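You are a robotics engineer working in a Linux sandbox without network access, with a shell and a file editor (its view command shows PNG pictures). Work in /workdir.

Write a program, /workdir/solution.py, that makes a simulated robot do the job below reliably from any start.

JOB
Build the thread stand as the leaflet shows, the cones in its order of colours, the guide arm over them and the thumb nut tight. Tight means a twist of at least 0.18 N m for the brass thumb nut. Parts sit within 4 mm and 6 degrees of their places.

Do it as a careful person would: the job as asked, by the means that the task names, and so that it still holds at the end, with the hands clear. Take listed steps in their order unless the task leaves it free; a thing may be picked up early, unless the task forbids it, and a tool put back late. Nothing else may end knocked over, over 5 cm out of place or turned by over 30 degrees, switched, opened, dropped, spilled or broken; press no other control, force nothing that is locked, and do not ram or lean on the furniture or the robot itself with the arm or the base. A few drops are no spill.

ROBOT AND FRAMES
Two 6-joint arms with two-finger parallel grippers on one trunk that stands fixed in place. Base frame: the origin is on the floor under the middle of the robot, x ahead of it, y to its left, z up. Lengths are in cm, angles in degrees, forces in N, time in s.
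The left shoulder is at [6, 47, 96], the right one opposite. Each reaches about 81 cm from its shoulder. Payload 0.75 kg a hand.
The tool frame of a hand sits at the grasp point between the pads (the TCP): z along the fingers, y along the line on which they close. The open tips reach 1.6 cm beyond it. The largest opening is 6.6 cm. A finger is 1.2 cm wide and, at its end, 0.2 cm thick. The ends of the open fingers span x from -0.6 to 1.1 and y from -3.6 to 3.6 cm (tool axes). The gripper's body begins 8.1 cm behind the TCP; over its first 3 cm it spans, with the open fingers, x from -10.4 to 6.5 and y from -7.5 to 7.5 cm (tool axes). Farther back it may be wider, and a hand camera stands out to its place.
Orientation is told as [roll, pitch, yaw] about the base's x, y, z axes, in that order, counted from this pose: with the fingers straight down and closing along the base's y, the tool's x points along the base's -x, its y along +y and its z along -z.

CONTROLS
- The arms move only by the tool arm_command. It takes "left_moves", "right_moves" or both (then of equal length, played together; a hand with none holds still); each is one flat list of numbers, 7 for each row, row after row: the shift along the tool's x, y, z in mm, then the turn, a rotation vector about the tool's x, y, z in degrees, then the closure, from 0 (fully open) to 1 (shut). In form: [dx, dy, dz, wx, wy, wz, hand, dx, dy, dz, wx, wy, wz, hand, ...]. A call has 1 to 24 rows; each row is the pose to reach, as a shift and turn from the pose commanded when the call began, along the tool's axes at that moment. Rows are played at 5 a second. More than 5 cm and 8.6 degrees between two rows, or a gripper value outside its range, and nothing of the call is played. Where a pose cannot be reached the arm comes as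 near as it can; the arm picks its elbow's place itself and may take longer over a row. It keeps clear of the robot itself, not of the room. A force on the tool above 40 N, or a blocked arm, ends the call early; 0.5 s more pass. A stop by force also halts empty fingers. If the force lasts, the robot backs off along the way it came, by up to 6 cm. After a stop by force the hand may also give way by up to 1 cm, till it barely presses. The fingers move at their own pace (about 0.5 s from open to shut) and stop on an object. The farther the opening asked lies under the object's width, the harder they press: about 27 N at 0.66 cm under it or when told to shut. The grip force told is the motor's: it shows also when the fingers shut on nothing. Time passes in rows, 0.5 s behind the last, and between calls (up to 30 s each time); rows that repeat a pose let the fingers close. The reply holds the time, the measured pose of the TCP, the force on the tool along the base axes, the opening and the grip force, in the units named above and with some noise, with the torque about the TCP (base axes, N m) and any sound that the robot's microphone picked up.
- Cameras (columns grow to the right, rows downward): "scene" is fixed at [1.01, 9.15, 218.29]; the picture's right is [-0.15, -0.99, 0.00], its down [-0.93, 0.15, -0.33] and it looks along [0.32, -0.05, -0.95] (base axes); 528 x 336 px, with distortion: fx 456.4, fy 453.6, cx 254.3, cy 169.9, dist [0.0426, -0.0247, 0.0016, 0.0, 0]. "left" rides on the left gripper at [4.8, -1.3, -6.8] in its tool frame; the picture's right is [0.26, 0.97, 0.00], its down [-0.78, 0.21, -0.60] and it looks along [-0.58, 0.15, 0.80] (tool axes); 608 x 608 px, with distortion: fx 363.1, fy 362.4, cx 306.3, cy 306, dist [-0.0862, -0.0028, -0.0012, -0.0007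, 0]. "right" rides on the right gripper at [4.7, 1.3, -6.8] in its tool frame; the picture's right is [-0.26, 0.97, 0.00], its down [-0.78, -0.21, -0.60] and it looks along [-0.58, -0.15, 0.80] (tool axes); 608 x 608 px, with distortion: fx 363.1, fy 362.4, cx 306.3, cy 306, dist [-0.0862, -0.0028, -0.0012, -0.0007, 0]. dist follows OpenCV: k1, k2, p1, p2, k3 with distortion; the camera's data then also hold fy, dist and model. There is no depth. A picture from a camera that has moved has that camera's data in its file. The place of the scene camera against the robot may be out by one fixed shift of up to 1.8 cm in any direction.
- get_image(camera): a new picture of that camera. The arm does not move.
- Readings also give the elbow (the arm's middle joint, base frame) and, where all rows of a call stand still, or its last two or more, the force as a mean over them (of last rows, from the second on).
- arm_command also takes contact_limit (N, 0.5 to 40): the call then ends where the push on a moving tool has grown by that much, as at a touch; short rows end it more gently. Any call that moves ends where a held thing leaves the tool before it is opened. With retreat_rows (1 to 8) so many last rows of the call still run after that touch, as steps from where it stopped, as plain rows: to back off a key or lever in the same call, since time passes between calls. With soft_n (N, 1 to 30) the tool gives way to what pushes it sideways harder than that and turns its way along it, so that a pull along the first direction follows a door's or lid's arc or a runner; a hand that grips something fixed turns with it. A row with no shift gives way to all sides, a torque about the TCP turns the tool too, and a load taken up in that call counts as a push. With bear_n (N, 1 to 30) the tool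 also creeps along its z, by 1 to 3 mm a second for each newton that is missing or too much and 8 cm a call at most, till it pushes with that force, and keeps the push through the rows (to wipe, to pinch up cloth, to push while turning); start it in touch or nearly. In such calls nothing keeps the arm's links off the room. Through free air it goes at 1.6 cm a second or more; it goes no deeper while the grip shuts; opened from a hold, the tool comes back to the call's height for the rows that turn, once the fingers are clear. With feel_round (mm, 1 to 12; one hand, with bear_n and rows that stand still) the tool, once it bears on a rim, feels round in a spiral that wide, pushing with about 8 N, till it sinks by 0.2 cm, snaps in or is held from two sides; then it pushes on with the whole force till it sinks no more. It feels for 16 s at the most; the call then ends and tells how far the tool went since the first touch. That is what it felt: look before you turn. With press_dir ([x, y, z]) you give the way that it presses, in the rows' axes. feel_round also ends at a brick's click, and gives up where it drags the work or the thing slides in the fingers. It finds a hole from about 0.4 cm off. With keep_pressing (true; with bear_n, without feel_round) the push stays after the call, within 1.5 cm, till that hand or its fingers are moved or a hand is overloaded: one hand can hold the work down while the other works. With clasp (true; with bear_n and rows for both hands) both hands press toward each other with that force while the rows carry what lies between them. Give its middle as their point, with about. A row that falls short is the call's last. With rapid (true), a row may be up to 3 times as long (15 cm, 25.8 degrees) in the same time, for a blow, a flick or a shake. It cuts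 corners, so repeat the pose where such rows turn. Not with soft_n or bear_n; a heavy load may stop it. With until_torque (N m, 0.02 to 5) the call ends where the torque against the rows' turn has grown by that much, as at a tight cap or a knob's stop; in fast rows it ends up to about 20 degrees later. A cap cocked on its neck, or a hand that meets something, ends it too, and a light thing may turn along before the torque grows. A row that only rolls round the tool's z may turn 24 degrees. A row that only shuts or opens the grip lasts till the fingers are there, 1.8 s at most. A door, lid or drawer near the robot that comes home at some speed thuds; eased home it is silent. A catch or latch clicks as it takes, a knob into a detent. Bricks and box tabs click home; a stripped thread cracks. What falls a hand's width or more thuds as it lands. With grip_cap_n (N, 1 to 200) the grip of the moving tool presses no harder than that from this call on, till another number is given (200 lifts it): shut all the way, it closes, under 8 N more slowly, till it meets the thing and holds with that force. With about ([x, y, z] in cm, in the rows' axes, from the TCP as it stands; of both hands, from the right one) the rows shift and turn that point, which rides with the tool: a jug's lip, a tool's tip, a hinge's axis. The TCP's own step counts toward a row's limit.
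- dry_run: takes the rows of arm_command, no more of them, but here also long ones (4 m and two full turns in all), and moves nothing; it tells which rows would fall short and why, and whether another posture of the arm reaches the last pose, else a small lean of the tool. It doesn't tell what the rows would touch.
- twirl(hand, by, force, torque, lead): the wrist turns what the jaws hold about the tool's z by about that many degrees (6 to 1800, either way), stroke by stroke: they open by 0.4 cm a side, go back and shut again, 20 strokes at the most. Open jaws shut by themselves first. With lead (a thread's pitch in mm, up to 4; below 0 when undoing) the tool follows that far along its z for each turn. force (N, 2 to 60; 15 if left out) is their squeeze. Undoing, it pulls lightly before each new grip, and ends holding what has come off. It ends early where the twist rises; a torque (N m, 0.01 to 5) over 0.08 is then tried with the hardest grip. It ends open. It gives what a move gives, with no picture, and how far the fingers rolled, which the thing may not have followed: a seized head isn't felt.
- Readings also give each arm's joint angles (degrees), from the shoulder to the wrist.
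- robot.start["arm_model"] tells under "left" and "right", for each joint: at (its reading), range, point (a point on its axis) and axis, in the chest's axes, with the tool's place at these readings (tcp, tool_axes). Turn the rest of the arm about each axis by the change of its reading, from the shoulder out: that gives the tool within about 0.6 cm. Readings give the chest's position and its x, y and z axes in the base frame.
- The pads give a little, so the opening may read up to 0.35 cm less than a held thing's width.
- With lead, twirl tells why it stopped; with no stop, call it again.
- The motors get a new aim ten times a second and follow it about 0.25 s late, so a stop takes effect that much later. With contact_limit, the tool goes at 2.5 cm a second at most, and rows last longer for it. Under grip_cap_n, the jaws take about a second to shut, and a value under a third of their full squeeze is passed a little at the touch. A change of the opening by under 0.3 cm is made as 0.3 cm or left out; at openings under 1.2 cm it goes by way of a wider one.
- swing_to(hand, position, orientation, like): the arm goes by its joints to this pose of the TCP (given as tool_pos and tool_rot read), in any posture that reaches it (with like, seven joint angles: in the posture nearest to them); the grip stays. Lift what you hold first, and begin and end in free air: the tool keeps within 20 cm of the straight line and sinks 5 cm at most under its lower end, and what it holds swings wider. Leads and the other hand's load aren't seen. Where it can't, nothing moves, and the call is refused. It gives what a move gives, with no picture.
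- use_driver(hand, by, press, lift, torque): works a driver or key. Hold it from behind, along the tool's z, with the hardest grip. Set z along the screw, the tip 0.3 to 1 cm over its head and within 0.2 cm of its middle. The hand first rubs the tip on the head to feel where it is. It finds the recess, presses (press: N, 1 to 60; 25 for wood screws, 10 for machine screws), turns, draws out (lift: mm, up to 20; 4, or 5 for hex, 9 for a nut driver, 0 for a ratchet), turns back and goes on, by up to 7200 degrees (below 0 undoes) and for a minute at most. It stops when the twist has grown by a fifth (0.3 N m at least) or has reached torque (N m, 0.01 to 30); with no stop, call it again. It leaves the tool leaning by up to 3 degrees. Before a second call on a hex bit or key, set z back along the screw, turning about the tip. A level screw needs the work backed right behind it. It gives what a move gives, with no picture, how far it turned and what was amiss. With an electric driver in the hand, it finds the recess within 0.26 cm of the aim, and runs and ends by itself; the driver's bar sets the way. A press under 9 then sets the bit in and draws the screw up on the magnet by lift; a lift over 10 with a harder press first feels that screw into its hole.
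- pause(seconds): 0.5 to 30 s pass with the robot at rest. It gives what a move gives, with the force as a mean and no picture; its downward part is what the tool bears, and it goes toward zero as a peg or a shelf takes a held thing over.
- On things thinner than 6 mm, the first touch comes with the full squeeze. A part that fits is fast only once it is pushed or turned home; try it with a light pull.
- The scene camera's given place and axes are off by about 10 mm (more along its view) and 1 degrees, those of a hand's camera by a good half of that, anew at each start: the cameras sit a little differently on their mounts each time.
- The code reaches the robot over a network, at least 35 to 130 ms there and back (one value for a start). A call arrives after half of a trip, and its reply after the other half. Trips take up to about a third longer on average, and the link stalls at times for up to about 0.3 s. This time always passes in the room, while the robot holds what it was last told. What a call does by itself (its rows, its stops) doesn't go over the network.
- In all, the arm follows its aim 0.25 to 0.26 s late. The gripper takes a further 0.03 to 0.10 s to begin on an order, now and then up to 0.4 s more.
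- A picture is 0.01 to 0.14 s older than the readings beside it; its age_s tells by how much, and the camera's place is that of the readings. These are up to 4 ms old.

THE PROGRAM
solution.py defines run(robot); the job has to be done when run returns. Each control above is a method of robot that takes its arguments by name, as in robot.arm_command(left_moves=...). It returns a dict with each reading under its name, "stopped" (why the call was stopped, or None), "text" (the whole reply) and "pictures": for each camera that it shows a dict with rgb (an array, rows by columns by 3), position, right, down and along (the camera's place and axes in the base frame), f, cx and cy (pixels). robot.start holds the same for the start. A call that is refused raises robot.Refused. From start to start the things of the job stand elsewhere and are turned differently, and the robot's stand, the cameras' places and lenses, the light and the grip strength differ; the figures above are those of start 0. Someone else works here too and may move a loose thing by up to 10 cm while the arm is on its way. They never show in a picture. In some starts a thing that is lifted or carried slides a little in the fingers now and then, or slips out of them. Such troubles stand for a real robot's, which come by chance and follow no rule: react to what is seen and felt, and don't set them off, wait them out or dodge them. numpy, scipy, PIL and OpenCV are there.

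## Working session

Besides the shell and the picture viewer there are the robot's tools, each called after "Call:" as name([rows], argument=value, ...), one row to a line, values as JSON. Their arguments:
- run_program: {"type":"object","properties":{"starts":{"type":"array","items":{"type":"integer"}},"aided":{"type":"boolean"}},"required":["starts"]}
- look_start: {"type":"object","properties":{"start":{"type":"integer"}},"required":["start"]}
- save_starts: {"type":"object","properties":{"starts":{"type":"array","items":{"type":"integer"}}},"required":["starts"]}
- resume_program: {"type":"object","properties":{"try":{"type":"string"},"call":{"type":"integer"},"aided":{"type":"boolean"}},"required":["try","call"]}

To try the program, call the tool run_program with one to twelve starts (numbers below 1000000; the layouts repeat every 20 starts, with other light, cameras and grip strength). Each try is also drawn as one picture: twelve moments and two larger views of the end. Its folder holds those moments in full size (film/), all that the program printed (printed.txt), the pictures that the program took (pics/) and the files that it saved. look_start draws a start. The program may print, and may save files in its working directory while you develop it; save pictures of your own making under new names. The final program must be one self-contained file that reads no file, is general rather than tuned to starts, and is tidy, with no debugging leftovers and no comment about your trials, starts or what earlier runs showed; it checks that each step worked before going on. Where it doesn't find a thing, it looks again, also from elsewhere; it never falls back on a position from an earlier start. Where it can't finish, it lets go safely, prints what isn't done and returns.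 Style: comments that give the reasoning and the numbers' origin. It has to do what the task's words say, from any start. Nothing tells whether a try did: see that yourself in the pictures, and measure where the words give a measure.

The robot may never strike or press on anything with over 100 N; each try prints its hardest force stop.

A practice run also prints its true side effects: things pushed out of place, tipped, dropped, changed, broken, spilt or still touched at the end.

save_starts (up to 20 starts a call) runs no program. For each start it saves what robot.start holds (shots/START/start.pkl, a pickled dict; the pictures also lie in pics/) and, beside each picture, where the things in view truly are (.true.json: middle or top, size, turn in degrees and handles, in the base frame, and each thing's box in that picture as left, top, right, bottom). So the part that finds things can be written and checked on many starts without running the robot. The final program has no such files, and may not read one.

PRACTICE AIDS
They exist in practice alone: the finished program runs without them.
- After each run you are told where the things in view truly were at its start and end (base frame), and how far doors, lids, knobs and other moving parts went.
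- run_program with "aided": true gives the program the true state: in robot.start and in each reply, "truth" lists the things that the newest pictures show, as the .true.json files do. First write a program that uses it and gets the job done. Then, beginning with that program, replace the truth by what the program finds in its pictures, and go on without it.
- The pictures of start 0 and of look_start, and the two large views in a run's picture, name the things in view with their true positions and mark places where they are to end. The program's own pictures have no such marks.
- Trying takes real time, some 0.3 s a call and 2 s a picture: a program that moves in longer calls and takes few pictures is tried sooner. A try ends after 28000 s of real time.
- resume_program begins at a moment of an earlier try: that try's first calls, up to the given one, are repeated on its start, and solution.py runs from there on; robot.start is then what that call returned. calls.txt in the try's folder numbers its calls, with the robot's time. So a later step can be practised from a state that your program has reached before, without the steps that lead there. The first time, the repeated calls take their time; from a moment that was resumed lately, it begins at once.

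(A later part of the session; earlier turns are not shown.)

```bash
cd /workdir; cat src/i_job.py src/h_plan.py
```

```text
# ---------------------------------------------------------------------------------------------
# The robot's skills: looking, travelling, taking a part and putting it on its seat
# ---------------------------------------------------------------------------------------------

# Tool poses of the left arm (x, y, z, heading, tilt), mirrored for the right one. They are high enough to
# clear anything in the kit, cover the bench between them, and differ enough to show the joints' errors.
LOOKOUTS = [(33, 8, 34, -10, -8), (36, 10, 30, -12, 20), (28, 24, 32, -40, 5), (32, 27, 36, 5, -12),
            (48, 30, 35, 0, -5), (49, 25, 32, -85, -8)]
PARKING = (22, 34, 34, -25, 0)
RODS = (SPINDLE, MAST)


def loose_in_hand(thing, grip, slide, turn):
    """The doubt of a held part: it can slide between the pads and turn about their axis, but hardly else."""
    lever = carried(np.eye(6), -thing.place[:3, :3] @ grip.point)
    sideways, awry = min(slide / 3, 0.04), min(turn / 3, 0.5 + turn / 15)
    return lever @ spread([slide, sideways, slide], [awry, turn, awry]) @ lever.T


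def aim_within(thing):
    """A cone's bore is wide; the chamfers that lead the other parts are 0.1 cm."""
    return 0.25 if thing.kind is CONE else 0.08


class Hands:
    def __init__(self, robot):
        self.robot, self.belief, self.rng = robot, Belief(), np.random.default_rng(1)
        self.arms = [Arm(self, "left"), Arm(self, "right")]
        self.scene = Scene(self.belief, self.arms)
        self.watcher = None  # the idle arm, while its camera is on the seat that the other one serves
        self.part = None  # the part that a hand has last reached for

    def call(self, control, **arguments):
        try:
            reply = getattr(self.robot, control)(**arguments)
        except self.robot.Refused as refusal:
            raise Refusal(f"{control} was refused: {refusal}")
        for arm in self.arms:
            arm.take_readings(reply)
        return reply

    def other(self, arm):
        return self.arms[arm is self.arms[0]]

    def look(self, *arms):
        """All pictures are taken before any is worked on, since the joints creep meanwhile."""
        arms = [arm for arm in arms if arm]
        pictures = [self.robot.get_image(camera=arm.side)["pictures"][arm.side] for arm in arms]
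        shots = [self.scene.develop(arm, picture) for arm, picture in zip(arms, pictures)]
        for shot in shots:
            self.scene.take_in(shot)
        return shots

    def sees(self, thing, *arms):
        return any(thing in shot.seen for shot in self.look(*arms))

    def posture(self, arm, x, y, z, heading, tilt):
        side = 1 if arm.side == "left" else -1
        return arm.joints_for(pose(grip_axes(side * heading, tilt), [x, side * y, z]))

    def room_for(self, arm, but=()):
        other = self.other(arm)
        return Room(self.scene, but, arm_balls(other, other.q, other.width))

    def travel(self, arm, q, ask_for_room=True):
        """Go to a posture by a clear way. If there is none, or the arm is stopped, the other one makes room."""
        if not allowed(arm, q):
            raise Trouble(f"the {arm.side} arm doesn't reach there")
        for last in (False, True):
            try:
                path = route(arm, q, self.room_for(arm), self.rng)
                if path is None:
                    raise Trouble(f"no clear way for the {arm.side} arm")
                for waypoint in path:
                    if np.abs(waypoint - arm.q).max() > 0.3 or not arm.synced:
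                        arm.swing(waypoint)
                return
            except Trouble as trouble:
                if last or isinstance(trouble, Slipped):
                    raise
            if ask_for_room and not self.other(arm).load:
                self.park(self.other(arm), False)

    def park(self, arm, ask_for_room=True):
        self.travel(arm, self.posture(arm, *PARKING), ask_for_room)

    def viewpoints(self, arm, targets, room, screens, across=None, distances=(19, 25, 33), dips=(12, 25, 40, 60),
                   anew=False):
        """Postures from which the arm's camera sees the target points, the best first. Seen at a right angle
        to the level direction `across`, they show just what another camera can't tell: the depth."""
        middle, found = np.mean(targets, 0), []
        radial = bearing(middle - arm.kin.shoulder)
        for heading, dip, distance in itertools.product(radial + np.arange(-90, 91, 15), dips, distances):
            # The camera looks 36 degrees above the fingers; the targets go 10 degrees below its axis,
            # where the fingers hide nothing.
            R = grip_axes(heading, 90 - dip - 36 + 10)
            ray = rz(bearing(R @ arm.seat[:3, 2])) @ rot([0, dip * DEG, 0])[:, 0]
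            eye = middle - distance * ray
            q = arm.joints_for(pose(R, eye - R @ arm.seat[:3, 3]))
            if allowed(arm, q) and abs(q[4]) > 8:  # with a straight wrist, the robot may split the roll another way
                cost = distance / 15 + abs(dip - 25) / 50 + abs(heading - radial) / 200
                if across is not None:
                    cost += 1.2 / max(abs(math.sin((bearing(ray) - bearing(across)) * DEG)), 0.2)
                if anew:
                    cost += sum(2 for before in arm.eyes[-4:] if angle(middle - before, ray) < 20)
                found.append((cost + 6 * hidden_by(screens, eye, np.array(targets)).mean(), q))
        found.sort(key=lambda option: option[0])
        return (q for _, q in found if room.gap(arm, q, OPEN) > 2)

    def take_up(self, arm, viewpoints):
        """Go to the first of the viewpoints that can be reached."""
        for q in itertools.islice(viewpoints, 5):
            try:
                self.travel(arm, q)
            except Slipped:
                raise
            except Trouble:
                continue
            arm.set_opening(OPEN)
            arm.eyes.append(apply(arm.tool, arm.seat[:3, 3]))
            return True
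        return False

    def look_at(self, arm, targets, **options):
        screens = [(thing.kind.shape, thing.world, 0.2) for thing in self.scene.things
                   if np.linalg.norm(thing.world[:2, 3] - np.mean(targets, 0)[:2]) > 1.5]
        if self.take_up(arm, self.viewpoints(arm, targets, self.room_for(arm), screens, **options)):
            return self.look(arm)[0]
        return None

    def post_watcher(self, seat, giving, across=None):
        """Put the idle arm where it sees the part meet its seat from the side, clear of the other's postures.
        With `across`, it goes to a new place, from where that direction shows."""
        arm, watcher, thing = giving.arm, self.other(giving.arm), giving.arm.load
        balls = [arm_balls(arm, q, 4.0) for q in [arm.q, *giving.joints[[0, -1]]]]
        balls += [outline_balls(thing.kind, seat.at(height))[::4] for height in (seat.height, seat.entry + 2)]
        room = Room(self.scene, (), np.vstack(balls))
        tool = giving.grip.tool(seat.at(seat.entry), giving.heading, giving.tilt)
        targets = [seat.at(seat.entry + h)[:3, 3] for h in (-1.5, 0, 0.8, thing.kind.height / 4)]
        screens = [(HAND, tool, 0.5)] + [(other.kind.shape, other.world, 0.2) for other in self.scene.things
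                                         if other not in (thing, seat.parent, *self.touched_at(seat))]
        anew, across = across is not None, rz(giving.heading)[:, 0] if across is None else across
        if seat.parent and self.take_up(watcher, self.viewpoints(watcher, targets, room, screens, across, anew=anew)):
            self.watcher = watcher
        else:
            self.watcher = None
            self.park(watcher)

    def touched_at(self, seat):
        """The rod that a seat is on, with all that is on it already."""
        on_a_rod = seat and seat.parent and seat.parent.kind in RODS
        return [seat.parent] + self.scene.riders(seat.parent) if on_a_rod else []

    def room_at(self, seat, but=(), to_come=()):
        """What a hand has to keep clear of at a seat: of all that is on its rod, only the guide arm's bar."""
        touched = self.touched_at(seat)
        bars = [(CROSS_BAR, thing.place) for thing in touched if thing.kind is GUIDE and thing not in but]
        return Room(self.scene, [*touched, *but], to_come=[*to_come, *bars])

    def take(self, thing, stance):
        """Come down on a part, looking again on the way in case it has been moved, grip it and lift it."""
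        arm, grip, kind = stance.arm, stance.grip, thing.kind
        planned, lift, over = thing.place.copy(), max(clearing(thing.seat), 3.0), hover(kind, grip, thing.place)
        directed = bool(kind.symmetry) or FLAT < thing.lean < 180 - FLAT
        self.part, arm.grip = thing, grip

        def goal(height):
            turned = wrapped(kind.attitude(thing.place)[0] - kind.attitude(planned)[0]) * directed
            return raised(grip.tool(thing.place, stance.heading + turned, stance.tilt), height)

        def check(doubt):
            if not thing.seat:
                thing.loosen(spread([doubt, doubt, 0], [0, 0, 5 * doubt * directed]))
            if not self.sees(thing, arm):
                thing.misses += 1
            if thing.misses or np.linalg.norm(apply(thing.place, grip.point) - apply(planned, grip.point)) > 0.8:
                raise Trouble(f"the {kind.name} isn't where it was")

        self.park(self.other(arm))
        arm.set_opening(min(arm.opening, grip.width + SLACK))
        self.travel(arm, arm.joints_for(goal(max(over, clearing(thing.seat) * bool(self.touched_at(thing.seat))))))
        arm.set_opening(grip.width + SLACK)
        check(0.15)
        arm.line(goal(over - 2.2))
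        check(0.03)
        arm.settle(goal(0), 0.15, PAD, speed=5)
        check(0.03)
        if np.linalg.norm(arm.miss(goal(0), PAD)[:3]) > 0.25:
            arm.settle(goal(0), 0.2, PAD)
        arm.set_opening(0)
        if not grip.fits(arm.width):
            raise Trouble(f"the fingers shut to {arm.width:.1f} cm on the {kind.name}")
        held = inv(arm.tool) @ thing.place
        held[1, 3] -= apply(held, grip.point)[1]  # the fingers centre it
        if not thing.seat:  # and square its axis with the pads, if it is free to turn
            axis = held[:3, 2]
            square = unit(axis * ([0, 1, 0] if abs(axis[1]) > 0.7 else [1, 0, 1]))
            held = turned_about(held, grip.point, rot(np.cross(axis, square)) @ held[:3, :3])
        arm.load, arm.load_width, arm.source = thing, arm.width, thing.seat
        thing.place, thing.holder, thing.seat = held, arm, None
        self.belief.renew(thing.slot, loose_in_hand(thing, grip, 0.1, 0.9 if kind in RODS else 1.5))
        arm.views = 0
        arm.rise(lift)
        self.check_load(arm)

    def check_load(self, arm, watcher=None, slide=0.0, turn=0.0):
        """Measure how the part sits in the hand, where it may have slid and turned by about so much (cm, degrees),
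        or by more if the pictures say so. As a rule the watcher's view goes first: it is the more telling one."""
        thing, grip = arm.load, arm.grip
        arm.check_grip()
        thing.loosen(loose_in_hand(thing, grip, max(slide, 0.015), max(turn, 0.1)))
        shots = self.look(arm, watcher)[::-1]
        jumps = [loose_in_hand(thing, grip, *jump) for jump in ((0.2, 3), (0.6, 9))]
        jumped = self.scene.grant_jump(shots, thing, jumps)
        for wider in (0, 1, 1):
            arm.views = 1 if jumped or slide or wider else arm.views + 1
            doubt = wider * loose_in_hand(thing, grip, 1.0, 18)
            thing.loosen(doubt)
            # The hand's own camera sees the part the same way each time, errors included, so that tells ever less.
            if any([self.scene.measure(shot, thing, worth=arm.views ** -2.0 if shot.arm is arm else 1.0)
                    for shot in jumped or shots]):
                return
            thing.loosen(-doubt)
        raise Trouble(f"the {thing.kind.name} can't be made out in the {arm.side} hand")

    def blind_side(self, thing, seat):
        """The largest level doubt of a part's foot against its seat, as a vector (cm)."""
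        slope = held_against(thing.frame, lambda: seat.parent.frame(seat.frame @ pose(None, UP * seat.entry)))()[1][:2]
        values, vectors = np.linalg.eigh(slope @ self.belief.cov @ slope.T)
        return np.r_[vectors[:, 1] * math.sqrt(values[1]), 0]

    def tool_over(self, seat, stance, height, aside=(0, 0, 0)):
        """The tool's pose that puts the part in hand on the seat's axis, turned as the stance has it."""
        thing, target = stance.arm.load, seat.at(height)
        turned = target[:3, :3].T @ grip_axes(stance.heading, stance.tilt) @ thing.place[:3, :3]
        yaw = math.degrees(math.atan2(turned[1, 0] - turned[0, 1], turned[0, 0] + turned[1, 1]))
        if thing.kind.symmetry:
            yaw -= wrapped(yaw, thing.kind.symmetry)
        return pose(None, aside) @ target @ pose(rz(yaw)) @ inv(thing.place)

    def offset(self, thing, seat):
        """A part's foot in the seat's frame, and the angle between their axes."""
        relative = inv(seat.at(0)) @ thing.world
        return relative[:3, 3], angle(relative[:3, 2], UP)

    def skew(self, thing):
        """How far a part is turned against the base (degrees)."""
        turn = bearing(thing.place[:3, 0]) - bearing(self.scene.one(BASE).place[:3, 0])
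        return wrapped(turn, thing.kind.symmetry) if thing.kind.symmetry else 0

    def line_up(self, seat, stance, height, aside):
        arm, foot = stance.arm, stance.arm.load.place[:3, 3]
        for _ in range(3):
            arm.settle(self.tool_over(seat, stance, height, aside), aim_within(arm.load), foot, speed=4, tries=3)
            self.check_load(arm, self.watcher)
            miss = arm.miss(self.tool_over(seat, stance, height, aside), foot)
            if np.linalg.norm(miss[:2]) < aim_within(arm.load) and np.linalg.norm(miss[3:5]) < 1.2 * DEG:
                return

    def watch_anew(self, seat, stance):
        """Move the watcher to where it shows what the pictures so far have told least."""
        arm = stance.arm
        self.post_watcher(seat, stance, self.blind_side(arm.load, seat))
        self.check_load(arm, self.watcher)

    def feel_after(self, seat, arm):
        """Where the part's foot has got to in the seat's frame, after a touch that may have shifted both."""
        if self.touched_at(seat):
            self.scene.jostle(seat.parent)
        self.check_load(arm, self.watcher, 0.05, 0.5)
        return self.offset(arm.load, seat)[0]

    def stir(self, seat, stance, height, shift=0.35, lean=1.2):
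        """Under a light push, lead the part twice round its place, by up to `shift` cm and `lean` degrees.
        That slips it off a rim or a ledge, and frees it where it binds."""
        arm, goal = stance.arm, self.tool_over(seat, stance, height)
        foot = pose(None, arm.load.place[:3, 3])
        twists = [np.r_[shift * rz(45 * k)[:, 0], lean * DEG * (rz(-45 * k)[:, 0] + UP * math.sin(k))]
                  * min(k / 2, (16 - k) / 2, 1) for k in range(17)]
        arm.follow([nudged(goal @ foot, twist) @ inv(foot) for twist in twists], free=False)

    def enter(self, seat, stance, entry):
        """Thread the part onto its seat. The arm gives about 1 cm for 7 N, so a miss only presses lightly.
        After two misses the aim goes round the place that the cameras tell, in case they are a little out."""
        arm, thing = stance.arm, stance.arm.load
        depth, enough = min(0.9, entry - seat.height + 0.3), min(0.45, 0.6 * (entry - seat.height))
        for misses, turn in enumerate((0, 0, 0, 180, 90, 270)):
            if misses == 1 or (misses == 0 and np.linalg.norm(self.blind_side(thing, seat)) > 1.2 * aim_within(thing)):
                self.watch_anew(seat, stance)
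            aside = rz(turn) @ unit(self.blind_side(thing, seat)) * 1.6 * aim_within(thing) * (misses > 1)
            self.line_up(seat, stance, entry + 0.45, aside)
            arm.line(self.tool_over(seat, stance, entry - depth, aside), speed=2, free=False)
            for stirred in (False, True):
                foot = self.feel_after(seat, arm)
                if np.linalg.norm(foot[:2]) > 0.8:  # no part gets down beside its seat nearer than 1 cm
                    break
                if foot[2] < entry - enough:
                    return
                if not stirred:
                    self.stir(seat, stance, entry - depth)
            arm.rise(entry + 1.0 - foot[2], speed=3)
        raise Trouble(f"the {thing.kind.name} won't go onto its seat")

    def let_go(self, arm, seat):
        """Open the fingers. The part drops by what it still lacked, and settles within its play."""
        thing, arm.load = arm.load, None
        place, link = thing.frame()
        lacking, tilt = place[2, 3] - seat.place[2, 3], 2.5 if thing.kind is GUIDE else 1.0
        doubt = spread([0.1, 0.1, 0.1 + abs(lacking) / 2], [tilt, tilt, tilt * bool(thing.kind.symmetry)])
        thing.move_to(raised(place, -lacking), link, doubt)
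        thing.seat = seat if seat.parent else None
        arm.set_opening(arm.grip.width + SLACK)
        if self.touched_at(seat):
            self.scene.jostle(seat.parent)

    def lower(self, arm, tool):
        """Lower the part in hand to the bench with the tool's given axes and let go, whichever way up it then is."""
        thing = arm.load
        self.travel(arm, arm.joints_for(raised(tool, 3)))
        arm.settle(raised(tool, 0.7), 0.3, PAD, speed=5)
        arm.line(raised(tool, -0.15 - thing.kind.heights(tool @ thing.place).min()), speed=2, free=False)
        arm.check_grip()
        arm.set_opening(arm.grip.width + SLACK)
        place, link = thing.frame()
        thing.move_to(place, link, tumbling(thing.kind, place, 0.2, 4))
        arm.load, thing.unsure = None, VIEWS
        arm.rise(hover(thing.kind, arm.grip, place), speed=8, free=True)

    def put(self, seat, stance, across=None):
        """Put the part in hand on a seat and let go; tells whether it shows there. Once it is threaded on, it is
        let go even if it binds, since it is mostly the hand that cocks it."""
        arm, thing = stance.arm, stance.arm.load
        self.travel(arm, arm.joints_for(self.tool_over(seat, stance, seat.entry + 2)))
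        self.post_watcher(seat, stance, across)
        self.check_load(arm, self.watcher, 0.04, 0.4)
        for entry in seat.entries:
            self.enter(seat, stance, entry)
        for press in (0.8, 1.3, None):  # cm: up to 9 N
            arm.line(self.tool_over(seat, stance, seat.height - 0.2), speed=4, free=False)
            height = self.feel_after(seat, arm)[2]
            if height < seat.height + 0.2 or not press:
                break
            self.stir(seat, stance, height - press)
        self.let_go(arm, seat)
        arm.rise(max(hover(thing.kind, stance.grip), clearing(seat)), speed=8, free=True)
        return self.sees(thing, arm, self.watcher)


# ---------------------------------------------------------------------------------------------
# Planning: which arm takes a part, by what grip, with what tilt and heading
# ---------------------------------------------------------------------------------------------

PAD = np.array([0.33, 0.0, 1.0])  # middle of the pads' ends in the tool's frame, 0.65 cm behind the tips
TIPS = np.array([[-0.16, 0.0, 1.65], [0.83, 0.0, 1.65]])  # the corners of those ends
SLACK = 1.5  # how much wider than a part the fingers open round it


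class Grip:
    """The pads' place on a part, its width there, and the hand's heading against the part (None: any)."""

    def __init__(self, point, width, facing=None, cost=0.0):
        self.point, self.width, self.facing, self.cost = np.array(point, float), width, facing, cost

    def fits(self, width):
        return self.width - 0.55 < width < self.width + 0.3  # the pads give by up to 0.35 cm

    def tool(self, place, heading, tilt):
        R = grip_axes(heading, tilt)
        return pose(R, apply(place, self.point) - R @ PAD)


# The finger tips stay 0.3 cm above whatever lies under them. Tall parts are taken near the top, from
# where they hang straight; the guide arm as near to its hub and to its weight's middle as reach allows.
GRIPS = {
    SPINDLE: [Grip((0, 0, 8.2), 0.8)],
    DISH: [Grip((0, 0, 1.35), 2.0)],
    SLEEVE: [Grip((0, 0, 2.1), 2.95)],
    CONE: [Grip((0, 0, 7.4), 4.4)],
    NUT: [Grip((0, 0, 1.1), 2.74)],
    MAST: [Grip((0, 0, 17.6), 1.2, 0), Grip((0, 0, 20.1), 0.78, 0, 0.5)]
    + [Grip((0, 0, 21.7), 0.58, f, 2.0) for f in (30, 45, 60)],
    GUIDE: [Grip((-3.3, 0, 1.05), 1.2, f) for f in (0, 180)] + [Grip((0, 0, 1.2), 2.4, f, 0.3) for f in (0, 180)]
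    + [Grip((-SOCKET_X, y, 1.05), 1.4, f, 0.5 + 0.15 * abs(y)) for y in (-5, -2.2, 2.2, 5) for f in (90, -90)],
}
TILTS = (0, 10, 20, 28, 36, 43, 50, 56, 64, 72)
# Grips for turning a fallen part over: the jaws close along the axis of the turn, and the finger tips have to
# clear the bench before and after it. That takes a grip of its own for a flat part that is upside down.
# A part that has rolled up against something is fetched away by its ends.
HOLDS = {
    DISH: [Grip((0, 0, 0.3), 6.0)],
    SLEEVE: [Grip((0, 0, 1.6), 3.0)] + [Grip((0, 0, 1.6), 3.2, f) for f in (90, -90)],
    CONE: [Grip((0, 0, 5.5), 4.7)],
    NUT: [Grip((0, 0, z), 2.74) for z in (0.4, 1.05)] + [Grip((0, 0, 0.71), 1.42, f) for f in (90, -90)],
    GUIDE: [Grip((0, 0, z), 2.4, f) for z in (0.7, 1.1) for f in (0, 180)],
}
# The leans at which a part can be let go on the bench, by its outline. From the first one it ends upright.
RESTS = {DISH: (50, 150), SLEEVE: (0, 90, 180), CONE: (0, 96), NUT: (0, 90, 180), GUIDE: (0, -90, -174)}


class Seat:
    """Where a part is to go: `height` up the axis of a frame on its parent (of the room, without one).
    At each of the `entries`, the highest first, its foot has to find a hole or a peg."""

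    def __init__(self, parent, frame, height, *entries):
        self.parent, self.frame, self.height, self.entries = parent, frame, height, entries
        self.entry = max(entries, default=height)

    def at(self, height):
        return (self.parent.world if self.parent else np.eye(4)) @ self.frame @ pose(None, UP * height)

    @property
    def place(self):
        return self.at(self.height)

    def linked(self):
        return self.parent.frame(self.frame @ pose(None, UP * self.height))


class Stance:
    """A way to come straight down on a place with a grip."""

    def __init__(self, arm, grip, heading, tilt, joints, cost):
        self.arm, self.grip, self.heading, self.tilt, self.joints, self.cost = arm, grip, heading, tilt, joints, cost


def stance(arm, room, grip, place, heading, tilt, rise):
    """Judge one way to stand over a place, from the grip itself up to `rise`; None if it won't do."""
    tool, joints = grip.tool(place, heading, tilt), []
    for height in np.linspace(0, rise, math.ceil(rise / 3) + 1):
        joints.append(arm.joints_for(raised(tool, height), joints[-1] if joints else None))
        if not allowed(arm, joints[-1]):
            return None
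    joints = np.array(joints)
    straight, stretch = np.abs(joints[:, 4]).min(), joints[:, 2].min()
    # With the wrist nearly straight, two of its joints would have to whirl to keep the tool's axes.
    if straight < 9 or np.abs(np.diff(joints, axis=0)).max() > 22:
        return None
    gap = np.inf
    for q in joints:
        gap = min(gap, room.gap(arm, q, grip.width + SLACK, tips_low=True))
        if gap < 0.15:
            return None
    # Each term is about 1 where a stance begins to be a nuisance. An elbow under 28 degrees can't make fine steps.
    cost = (tilt / 45) ** 2 + 3 * max(1.3 - gap, 0) ** 2 + max(20 - straight, 0) / 12
    cost += max(45 - stretch, 0) ** 2 / 400 + max(28 - stretch, 0) / 2
    return Stance(arm, grip, heading, tilt, joints, cost + np.abs(joints[0, [3, 5]]).sum() / 250)


def best_stance(arm, room, kind, grip, place, tilt, rise):
    if grip.facing is None:
        headings = bearing(place[:3, 3] - arm.kin.shoulder) + np.arange(-100, 101, 12.5)
    else:
        headings = bearing(place[:3, 0]) + grip.facing + np.arange(0, 360, kind.symmetry)
    options = (stance(arm, room, grip, place, heading, tilt, rise) for heading in headings)
    return min(filter(None, options), key=lambda option: option.cost, default=None)


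def stances(arms, room, kind, place, seat=None):
    """The best stance over a place for each arm, grip and tilt that has one."""
    found = {}
    for arm, grip, tilt in itertools.product(arms, GRIPS[kind], TILTS):
        found[arm, grip, tilt] = best_stance(arm, room, kind, grip, place, tilt, max(hover(kind, grip), clearing(seat)))
    return {key: option for key, option in found.items() if option}


def turning_stances(arms, room, kind, place):
    """The best stance at a part in any attitude for each arm, hold and tilt against the part's own axis.

    At the bench the hand's body leaves it tilts from -43 to 51 degrees. Those that are tried take in -41 and 49,
    which make a quarter turn between them."""
    heading, lean = kind.attitude(place)
    lean = next((rest for rest in (*RESTS[kind], 0, 180) if abs(wrapped(rest - lean)) < FLAT), lean)
    found, floor = {}, kind.heights(place).min()
    holds = [grip for grip in HOLDS[kind] if lean == 90 or grip.facing not in (90, -90)]
    for arm, grip, against in itertools.product(arms, holds, range(-171, 180, 10)):
        for facing in range(0, 360, 180 if lean % 180 else 20) if grip.facing is None else [grip.facing]:
            tilt = wrapped(against + (lean if facing else -lean))
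            if abs(tilt) < 90 and apply(grip.tool(place, heading + facing, tilt), TIPS)[:, 2].min() > floor + 0.12:
                option = stance(arm, room, grip, place, heading + facing, tilt, hover(kind, grip, place))
                if option and option.cost <= found.get((arm, grip, against), option).cost:
                    found[arm, grip, against] = option
    return found


def best_carry(taking, giving):
    """The cheapest pair of stances that share arm, grip and tilt against the part."""
    pairs = [(taking[key].cost + giving[key].cost + key[1].cost, taking[key], giving[key])
             for key in taking if key in giving]
    return min(pairs, key=lambda pair: pair[0], default=(np.inf, None, None))


def hover(kind, grip, place=np.eye(4)):
    """How far above its grip the hand waits, with the finger tips 2.8 cm over the part."""
    return kind.heights(place).max() - apply(place, grip.point)[2] + 3.5


def clearing(seat):
    """How far a part has to rise to be 2 cm clear of its seat."""
    return 2 + (seat.entry - seat.height if seat else 0)


def sweep(arm, room, grip, place, tilt):
    """The headings, highest first, through which a tilted hand can swing round an upright axis."""
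    middle = bearing(place[:3, 3] - arm.kin.shoulder)

    def within_reach(heading):
        joints = [arm.joints_for(raised(grip.tool(place, heading, tilt), height)) for height in (0, 1)]
        return all(allowed(arm, q) and q[2] > 28 and abs(q[4]) > 14 and room.gap(arm, q, grip.width + SLACK) > 1
                   for q in joints)

    sides = [list(itertools.takewhile(within_reach, middle + way * np.arange(0, 70, 3.5))) for way in (1, -1)]
    return np.array(sides[0][:0:-1] + sides[1])
```

```bash
cd /workdir; cat src/c_vision.py; cat dev/rp.py; cat /tmp/h1.py; cat dev/m13.py dev/m11.py; cat dev/mk.sh
```

```text
# ---------------------------------------------------------------------------------------------
# Pictures: colour classes, edges, and the fit of a shape to them
# ---------------------------------------------------------------------------------------------

def above(value, limit, softness):
    return np.clip(0.5 + (value - limit) / (2 * softness), 0, 1)


def pick(image, px):
    return cv2.remap(image, px.astype(np.float32), None, cv2.INTER_LINEAR, borderMode=cv2.BORDER_CONSTANT)


class View:
    """One picture, and the maps that are drawn from it."""
    # Brightness, and red-green and yellow-blue weighted up: shadows change the first, things all three.
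    CHANNELS = np.array([[0.33, 0.34, 0.33], [0.7, -0.7, 0.0], [0.45, 0.45, -0.9]], np.float32)

    def __init__(self, picture):
        self.rgb, self.lens = np.asarray(picture["rgb"], np.float32), Lens(picture)
        self.size = np.array(self.rgb.shape[1::-1])
        self.colour = cv2.GaussianBlur(self.rgb @ self.CHANNELS.T, (0, 0), 0.7)
        self.grain = 0.74 * float(np.median(np.abs(self.colour[2:, :, 0] - self.colour[:-2, :, 0])))
        self.free = np.ones(self.rgb.shape[:2], np.float32)  # 0 where the fingers are
        self.bench_colour, self.maps = np.full(3, 160, np.float32), {}

    def inside(self, px, border=4):
        return ((px > border) & (px < self.size - 1 - border)).all(-1)

    def balanced(self):
        """Log colour against the bench's grey, which takes out exposure and colour cast."""
        if "balanced" not in self.maps:
            self.maps["balanced"] = np.log((cv2.GaussianBlur(self.rgb, (0, 0), 1.0) + 6) / (self.bench_colour + 6))
        return self.maps["balanced"]

    def paint(self, name):
        """How surely each pixel is of a colour class; the limits lie halfway between bench and part."""
        if name not in self.maps:
            tone = self.balanced()
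            light, chroma, blue = tone.max(2), tone.max(2) - tone.min(2), tone[..., 2] - tone[..., 0]
            self.maps[name] = {
                "black": lambda: above(-light, 0.65, 0.15) * above(-chroma, -0.4, 0.1),
                "white": lambda: above(light, 0.12, 0.06) * above(-chroma, -0.25, 0.08),
                "slate": lambda: above(blue, 0.11, 0.04) * above(-chroma, -0.55, 0.1) * above(light, -1.0, 0.15),
                "vivid": lambda: above(chroma, 0.42, 0.12) * above(light, -1.1, 0.15),
            }[name]()
        return self.maps[name]

    def field(self, paint, level):
        """For the coarse search, at 1 / 2 ** level of the size: the colour class's slope (1 across a clean
        border) and the direction of edges as a doubled angle (of length 1 on a clean edge)."""
        if (paint, level) not in self.maps:
            def shrunk(image, scale):
                return cv2.resize(image, None, fx=1 / scale, fy=1 / scale, interpolation=cv2.INTER_AREA)

            def slopes(image):
                return cv2.Sobel(image, -1, 1, 0) / 8, cv2.Sobel(image, -1, 0, 1) / 8

            fine = 2 ** max(level - 1, 0)
            gx, gy = slopes(shrunk(self.colour, fine))
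            xx, xy, yy = (gx * gx).sum(2), (gx * gy).sum(2), (gy * gy).sum(2)
            floor = 2 * self.grain / fine + 0.025 * shrunk(self.colour[..., 0], fine) + 0.5
            lines = shrunk(np.dstack([xx - yy, 2 * xy]) / (xx + yy + floor ** 2)[..., None], 2 ** level / fine)
            borders = np.dstack(slopes(shrunk(self.paint(paint), 2 ** level))) if paint else np.zeros_like(lines)
            # The ends of the rods, which have no colour class, are best seen in front of the fingers.
            free = cv2.erode(shrunk(self.free, 2 ** level), np.ones((3, 3)))[..., None] if paint else 1
            self.maps[paint, level] = cv2.GaussianBlur(np.dstack([3.5 * borders, 1.3 * lines]) * free, (0, 0), 1.1)
        return self.maps[paint, level]

    def steps_across(self, px, normal, reach):
        """Sub-pixel offsets of the colour steps along each normal, and their strengths (0 to 1)."""
        line = px[:, None] + normal[:, None] * np.arange(-reach - 2, reach + 3)[None, :, None]
        along = np.c_[-normal[:, 1], normal[:, 0]][:, None]
        strips = [cv2.remap(self.colour, (line + along * u).astype(np.float32), None, cv2.INTER_LINEAR,
                            borderMode=cv2.BORDER_REPLICATE) for u in (-1.5, 0, 1.5)]
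        mean = sum(strips) / 3
        slope = np.linalg.norm(mean[:, 2:] - mean[:, :-2], axis=2) / 2
        # A step counts for less if it is lost in the grain or crosses the predicted edge.
        crossing = np.linalg.norm(strips[2] - strips[0], axis=2)[:, 1:-1] / 3
        floor = 1.5 * self.grain + 0.012 * mean[:, 1:-1, 0] + 0.3
        strength = slope ** 2 / (slope ** 2 + (2 * crossing) ** 2 + (2 * floor) ** 2)
        left, mid, right = slope[:, :-2], slope[:, 1:-1], slope[:, 2:]
        peak = (mid > left) & (mid >= right)
        shift = np.where(peak, 0.5 * (left - right) / np.minimum(left - 2 * mid + right, -1e-6), 0)
        # Of two steps close together the steeper one is more likely the thing's own edge.
        rank = np.sqrt(mid / (cv2.dilate(mid, np.ones((1, 9), np.uint8)) + 1e-6))
        return np.arange(-reach, reach + 1) + shift, np.where(peak, strength[:, 1:-1] * rank, 0)


def hidden_by(screens, eye, points):
    """Which points the screens, each (shape, pose, margin), hide from the eye."""
    hidden = np.zeros(len(points), bool)
    for shape, place, margin in screens if len(points) else ():
        back = inv(place)
        hidden |= shape.hides(apply(back, eye), apply(back, points), margin)
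    return hidden


class Edges:
    """The edge samples of one placed shape that a camera can see."""

    def __init__(self, view, camera, shape, place, screens):
        self.view, self.camera = view, camera
        to_camera, eye = inv(camera) @ place, apply(inv(place), camera[:3, 3])
        index, outline = shape.showing(eye)
        mouths = shape.points + shape.sunk[:, None] * UP
        keep = ~shape.hides(eye, mouths[index], -0.03)
        index, outline = index[keep], outline[keep]
        local = apply(to_camera, shape.points[index])
        keep = (local[:, 2] > 1) & view.inside(view.lens.project(local))
        keep[keep] = ~hidden_by(screens, camera[:3, 3], apply(place, mouths[index[keep]]))
        self.share = keep.sum() / max(len(keep), 1)
        self.index, outline = index[keep], outline[keep]
        self.points = shape.points[self.index]
        self.px = view.lens.project(local[keep])
        step = view.lens.project(apply(to_camera, self.points + shape.steps[self.index])) - self.px
        length = np.linalg.norm(step, axis=1) + 1e-9
        self.normal = np.c_[step[:, 1], -step[:, 0]] / length[:, None]
        self.weight = np.minimum(length / 8, 1.0)  # samples nearer than 8 pixels share their errors
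        # Normals point outward: away from the face that is turned to the eye.
        left, right = shape.left[self.index], shape.right[self.index]
        rays = unit(eye - self.points + 1e-9)
        outward = left * np.abs((right * rays).sum(1))[:, None] + right * np.abs((left * rays).sum(1))[:, None]
        out = view.lens.project(apply(to_camera, self.points + 0.02 * unit(outward + 1e-9))) - self.px
        self.normal *= np.where((out * self.normal).sum(1) < 0, -1, 1)[:, None]
        # The rim is the part of the outline with no more of the shape itself behind it.
        beyond = eye + 3 * (self.points + 0.12 * unit(outward + 1e-9) - eye)
        self.rim = outline & ~shape.hides(eye, beyond, 0.0)
        # Errors that samples share, however many there are: blur shifts or fattens the outline by some 0.4
        # pixels, the thing may be a little fatter than its model, and each 2.5 cm of edge has an error of its own.
        self.rough = shape.rough * view.lens.f[0] / local[keep, 2]
        sides = np.round(np.arctan2(*self.normal.T) / (math.pi / 2)) % 4
        patch = np.unique(np.floor(self.points / 2.5 + 0.3) @ [4, 400, 40000] + sides, return_inverse=True)[1]
        self.shared = np.c_[0.4 * self.normal, 0.4 * self.rim, 0.5 * self.rough * outline,
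                            np.eye(patch.max(initial=-1) + 1)[patch] * np.hypot(0.25, self.rough)[:, None]]

    def motion(self, place):
        """Each sample's pixel, and how a twist of the shape moves it (samples x 2 x 6)."""
        world = apply(place, self.points)
        local = apply(inv(self.camera), world)
        px = self.view.lens.project(local)
        slope = np.stack([self.view.lens.project(local + 0.01 * axis) - px for axis in self.camera[:3, :3]], 2) / 0.01
        return px, np.concatenate([slope, np.cross((world - place[:3, 3])[:, None], slope)], 2)

    def search(self, paint, place, root, rng):
        """The twist, within the doubt `root` @ normal noise, that lays the samples best on the picture.

        A swarm of guesses is scored on ever sharper maps; the best of each round breed the next."""
        chosen = rng.choice(len(self.px), min(len(self.px), 160), False, self.weight / self.weight.sum())
        px, slope = (a[chosen] for a in self.motion(place))
        slope = (slope @ root).reshape(-1, 6)
        stiffness = slope.T @ slope / len(px)  # squared pixels for each unit of doubt
        nx, ny = self.normal[chosen].T
        rim = self.rim[chosen]
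        pattern = np.c_[-nx * rim, -ny * rim, nx * nx - ny * ny, 2 * nx * ny].astype(np.float32)
        top = int(np.clip(round(math.log2(math.sqrt(np.trace(stiffness)) / 4 + 1e-9)), 0, 3))
        swarm = 1.3 * rng.standard_normal((2500, 6))
        for level, width in [(top, 2.0)] + [(k, 1.2) for k in range(top, -1, -1)] + [(0, 0.6)]:
            spots = (px + (swarm @ slope.T).reshape(len(swarm), -1, 2) + 0.5) / 2 ** level - 0.5
            score = pick(self.view.field(paint, level), spots).reshape(len(swarm), -1) @ pattern.ravel() / len(px)
            best = swarm[np.argsort(0.008 * (swarm ** 2).sum(1) - score)[:30]]
            step = np.linalg.cholesky(np.linalg.inv(4 * np.eye(6) + stiffness / (width * 2 ** level) ** 2))
            swarm = np.vstack([best, np.repeat(best, 30, 0) + rng.standard_normal((900, 6)) @ step.T])
        return root @ swarm[0]

    def match(self, place, steps, width):
        """Information and pull on the shape's twist from the colour steps within `width` pixels."""
        px, slope = self.motion(place)
        miss = steps[0] - ((px - self.px) * self.normal).sum(1)[:, None]
        share = steps[1] * np.exp(-0.5 * miss ** 2 / (width ** 2 + 0.5 * self.rough[:, None] ** 2))
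        total = share.sum(1)
        self.support = total / (total + 0.25)
        rows = np.c_[(slope * self.normal[..., None]).sum(1), self.shared]
        weighted = rows.T * self.weight * self.support / max(0.8 * width, 1.0) ** 2
        H, pull = weighted @ rows, weighted @ ((share * miss).sum(1) / (total + 1e-9))
        gain = H[:6, 6:] @ np.linalg.inv(H[6:, 6:] + np.eye(len(H) - 6))
        return H[:6, :6] - gain @ H[6:, :6], pull[:6] - gain @ pull[6:]


class Fit:
    """Where a picture shows a shape that is expected at `place`, with the covariance `doubt`.

    From 0 to 1: `share` of its edges is in view, `support` of those lies on edges of the picture, and `contrast`
    of its rim parts its colour class from another. `blur` is the doubt in pixels, and `surprise` how many
    standard deviations from the expected place the shape was found."""
    LEAST = 5  # independent samples, 40 pixels of edge; with fewer the shape counts as out of view

    def __init__(self, view, camera, shape, paint, place, doubt, screens, rng):
        self.in_view = False
        self.support = self.contrast = self.share = self.evidence = self.surprise = 0.0
        values, vectors = np.linalg.eigh(doubt)
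        root = vectors * np.sqrt(np.maximum(values, 0))
        expected, edges = place, Edges(view, camera, shape, place, screens)
        if edges.weight.sum() < self.LEAST:
            return
        self.in_view, self.share = True, edges.share
        self.blur = math.sqrt(((edges.motion(place)[1] @ root) ** 2).sum() / len(edges.px))
        for scale in [1.0] * (self.blur > 2) + [5 / self.blur] * (self.blur > 15):
            place = nudged(place, edges.search(paint, place, root * scale, rng))
            edges = Edges(view, camera, shape, place, screens)
            if edges.weight.sum() < self.LEAST:
                return
        steps = view.steps_across(edges.px, edges.normal, 8)
        for width in (2.5, 2.5, 1.8, 1.8, 1.2, 1.2, 1.2):
            H, pull = edges.match(place, steps, width)
            so_far = twist_between(expected, place)
            doubts = np.linalg.solve(np.eye(6) + root.T @ H @ root, root.T @ (pull + H @ so_far))
            place = nudged(expected, root @ doubts)
        self.information, self.pull = edges.match(place, steps, 1.2)
        self.place, self.edges, self.surprise, self.share = place, edges, np.linalg.norm(doubts), edges.share
        self.support = np.average(edges.support, weights=edges.weight)
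        self.evidence = edges.weight @ (edges.support - 0.25)  # grain and clutter alone give a support of 0.25
        if paint and edges.rim.any():
            px, normal = edges.motion(place)[0][edges.rim], edges.normal[edges.rim]
            inner, outer = (pick(view.paint(paint), (px + s * normal)[None])[0] for s in (-3, 3))
            self.contrast = np.average(inner - outer, weights=edges.weight[edges.rim])


"""Open-loop replay of perception from a snap. for job,shot,call,o in replay(run,snap,last): ..."""
from lib import *
import lib
class _U2(pickle.Unpickler):
    def persistent_load(self,p): return None if p[0]=='robot' else GRIPS[vars(lib)[p[1]]][p[2]] if p[0]=='grip' else vars(lib)[p[1]]
    def find_class(self,m,n): return vars(lib)[n] if n in vars(lib) and isinstance(vars(lib)[n],type) and not m.startswith('numpy') else super().find_class(m,n)
KEY={NUT:"nut",GUIDE:"guide",SLEEVE:"sleeve",CONE:"overlock",DISH:"dish",SPINDLE:"spindle",MAST:"mast"}
def truth(r,kind,near):
    c=[x for x in r.get('truth') or [] if KEY[kind] in x['name']]
    if not c: return None
    x=min(c,key=lambda x:np.linalg.norm(np.array(x['centre'])-UP*74-near)); return np.array(x['centre'])-UP*74,x.get('tilt'),x.get('yaw')
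def replay(run,snap,last,lose=None,base=0):
    log=[l for l in load(run) if 'refused' not in l[2]]
    job,arm,_,_,_,_,o=_U2(open(rundir(run)+'/snap/%d.pkl'%snap,'rb')).load()
    job.scene.__dict__.setdefault('corner',GRID[0,-1]); job.scene.__dict__.setdefault('swept',np.zeros(GRID.shape[:2],bool)); thing=arm.load
    for call in range(snap+1,last+1):
        name,kw,r=log[call-base]
        if name=='get_image':
            a=job.arms[kw['camera']=='right']; o+=1
            shot=job.scene.develop(a,withrgb(r['pictures'][a.side])); shot.reply=r
            yield job,thing,shot,call,o
        else:
            for a in job.arms: a.take_readings(r)
            if call==lose: job.let_fall(arm)
import sys; sys.path.insert(0,'/workdir/dev')
from rp import *
run,snap,lose,last=sys.argv[1],*map(int,sys.argv[2:5]); base=int(sys.argv[5]) if len(sys.argv)>5 else 0
def likeliest(self, shot, kind, place, but):
        if kind.symmetry:
            axes = [place[:3, :3] @ rot([math.pi, 0, 0])]
        else:
            axes = [tipped(heading, lean) for lean in range(0, 181, 45)
                    for heading in range(0, 360, 45 if lean % 180 else 360)]
        places = [place] + [turned_about(place, kind.shape.centre, R) for R in axes]
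        screens, shift = self.screens(shot, but), 0.5 + 0.15 * kind.shape.radius
        fits = [Fit(shot.view, shot.camera, kind.shape, kind.paint, place, tumbling(kind, place, shift, 12), screens,
                    self.rng) for place in places]
        fits.sort(key=lambda f:-f.evidence); shown=[]
        for f in fits:
            if f.support>0.45 and all(angle(f.place[:3,2],g.place[:3,2])>20 for g in shown) and len(shown)<4:
                shown.append(f); L=f.edges.weight.sum()
                print('      att %4.0f %4.0f sup %.2f con %.2f share %.2f len %.0f ev %.1f ev4 %.1f low %.2f surp %.1f'%(*kind.attitude(f.place),f.support,f.contrast,f.share,L,f.evidence,L*(f.support-.4),kind.heights(f.place).min(),f.surprise),apply(f.place,kind.shape.centre))
        return fits[0]
Scene.likeliest=likeliest
for job,t,shot,call,o in replay(run,snap,last,lose,base):
    if call>lose: t.unsure=t.unsure or 1
    job.scene.take_in(shot)
    if call>lose: print(call,o,'%.0fcm'%np.linalg.norm(t.middle-shot.camera[:3,3]),t in shot.seen,t.unsure,t.middle,np.round(t.kind.attitude(t.place)),truth(shot.reply,t.kind,t.middle))
def dropper(kinds, seed):
    """Drops parts on purpose, somewhere on the way to their seats."""
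    left, rng, real_put = dict(kinds), np.random.default_rng(seed), Hands.put
    def put(job, seat, stance, *a):
        arm = stance.arm; k = arm.load.kind
        if seat.parent and left.get(k):
            left[k] -= 1
            goal = arm.joints_for(job.tool_over(seat, stance, seat.entry + 2))
            path = [arm.q] + route(arm, goal, job.room_for(arm), job.rng)
            s = rng.uniform(0.1, 0.6) * (len(path) - 1); i = int(s)
            for q in path[1:i + 1] + [path[i] + (s - i) * (path[i + 1] - path[i])]: arm.swing(q)
            say("DROP #%d" % nth(), tag(arm.load), arm.load.middle)
            arm.set_opening(arm.grip.width + 0.6); arm.set_opening(0); arm.check_grip()
        return real_put(job, seat, stance, *a)
    Hands.put = put

def ticket():
    for n in range(1000):
        try: os.mkdir("/workdir/dev/tickets/%d" % n); return n
        except FileExistsError: pass
def main(robot):
    n = ticket(); kind = (DISH, SLEEVE, CONE, GUIDE)[n % 4]; say("TICKET", n, kind.name)
    dropper({kind: 2, NUT: 3}, n); globals()["SPARE_TRIES"] = 30
    Job.tighten = lambda job: setattr(job, "tight", True)
    real_run(robot)
def dropper(kinds, seed):
    """Drops parts on purpose, somewhere on the way to their seats."""
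    left, rng, real_put = dict(kinds), np.random.default_rng(seed), Hands.put
    def put(job, seat, stance, *a):
        arm = stance.arm; k = arm.load.kind
        if seat.parent and left.get(k):
            left[k] -= 1
            goal = arm.joints_for(job.tool_over(seat, stance, seat.entry + 2))
            path = [arm.q] + route(arm, goal, job.room_for(arm), job.rng)
            s = rng.uniform(0.1, 0.6) * (len(path) - 1); i = int(s)
            for q in path[1:i + 1] + [path[i] + (s - i) * (path[i + 1] - path[i])]: arm.swing(q)
            say("DROP #%d" % nth(), tag(arm.load), arm.load.middle)
            arm.set_opening(arm.grip.width + 0.6); arm.set_opening(0); arm.check_grip()
        return real_put(job, seat, stance, *a)
    Hands.put = put
#!/bin/bash
cat /workdir/src/*.py /workdir/dev/dbg.py /workdir/dev/$1.py > /workdir/solution.py; python -m py_compile /workdir/solution.py
```

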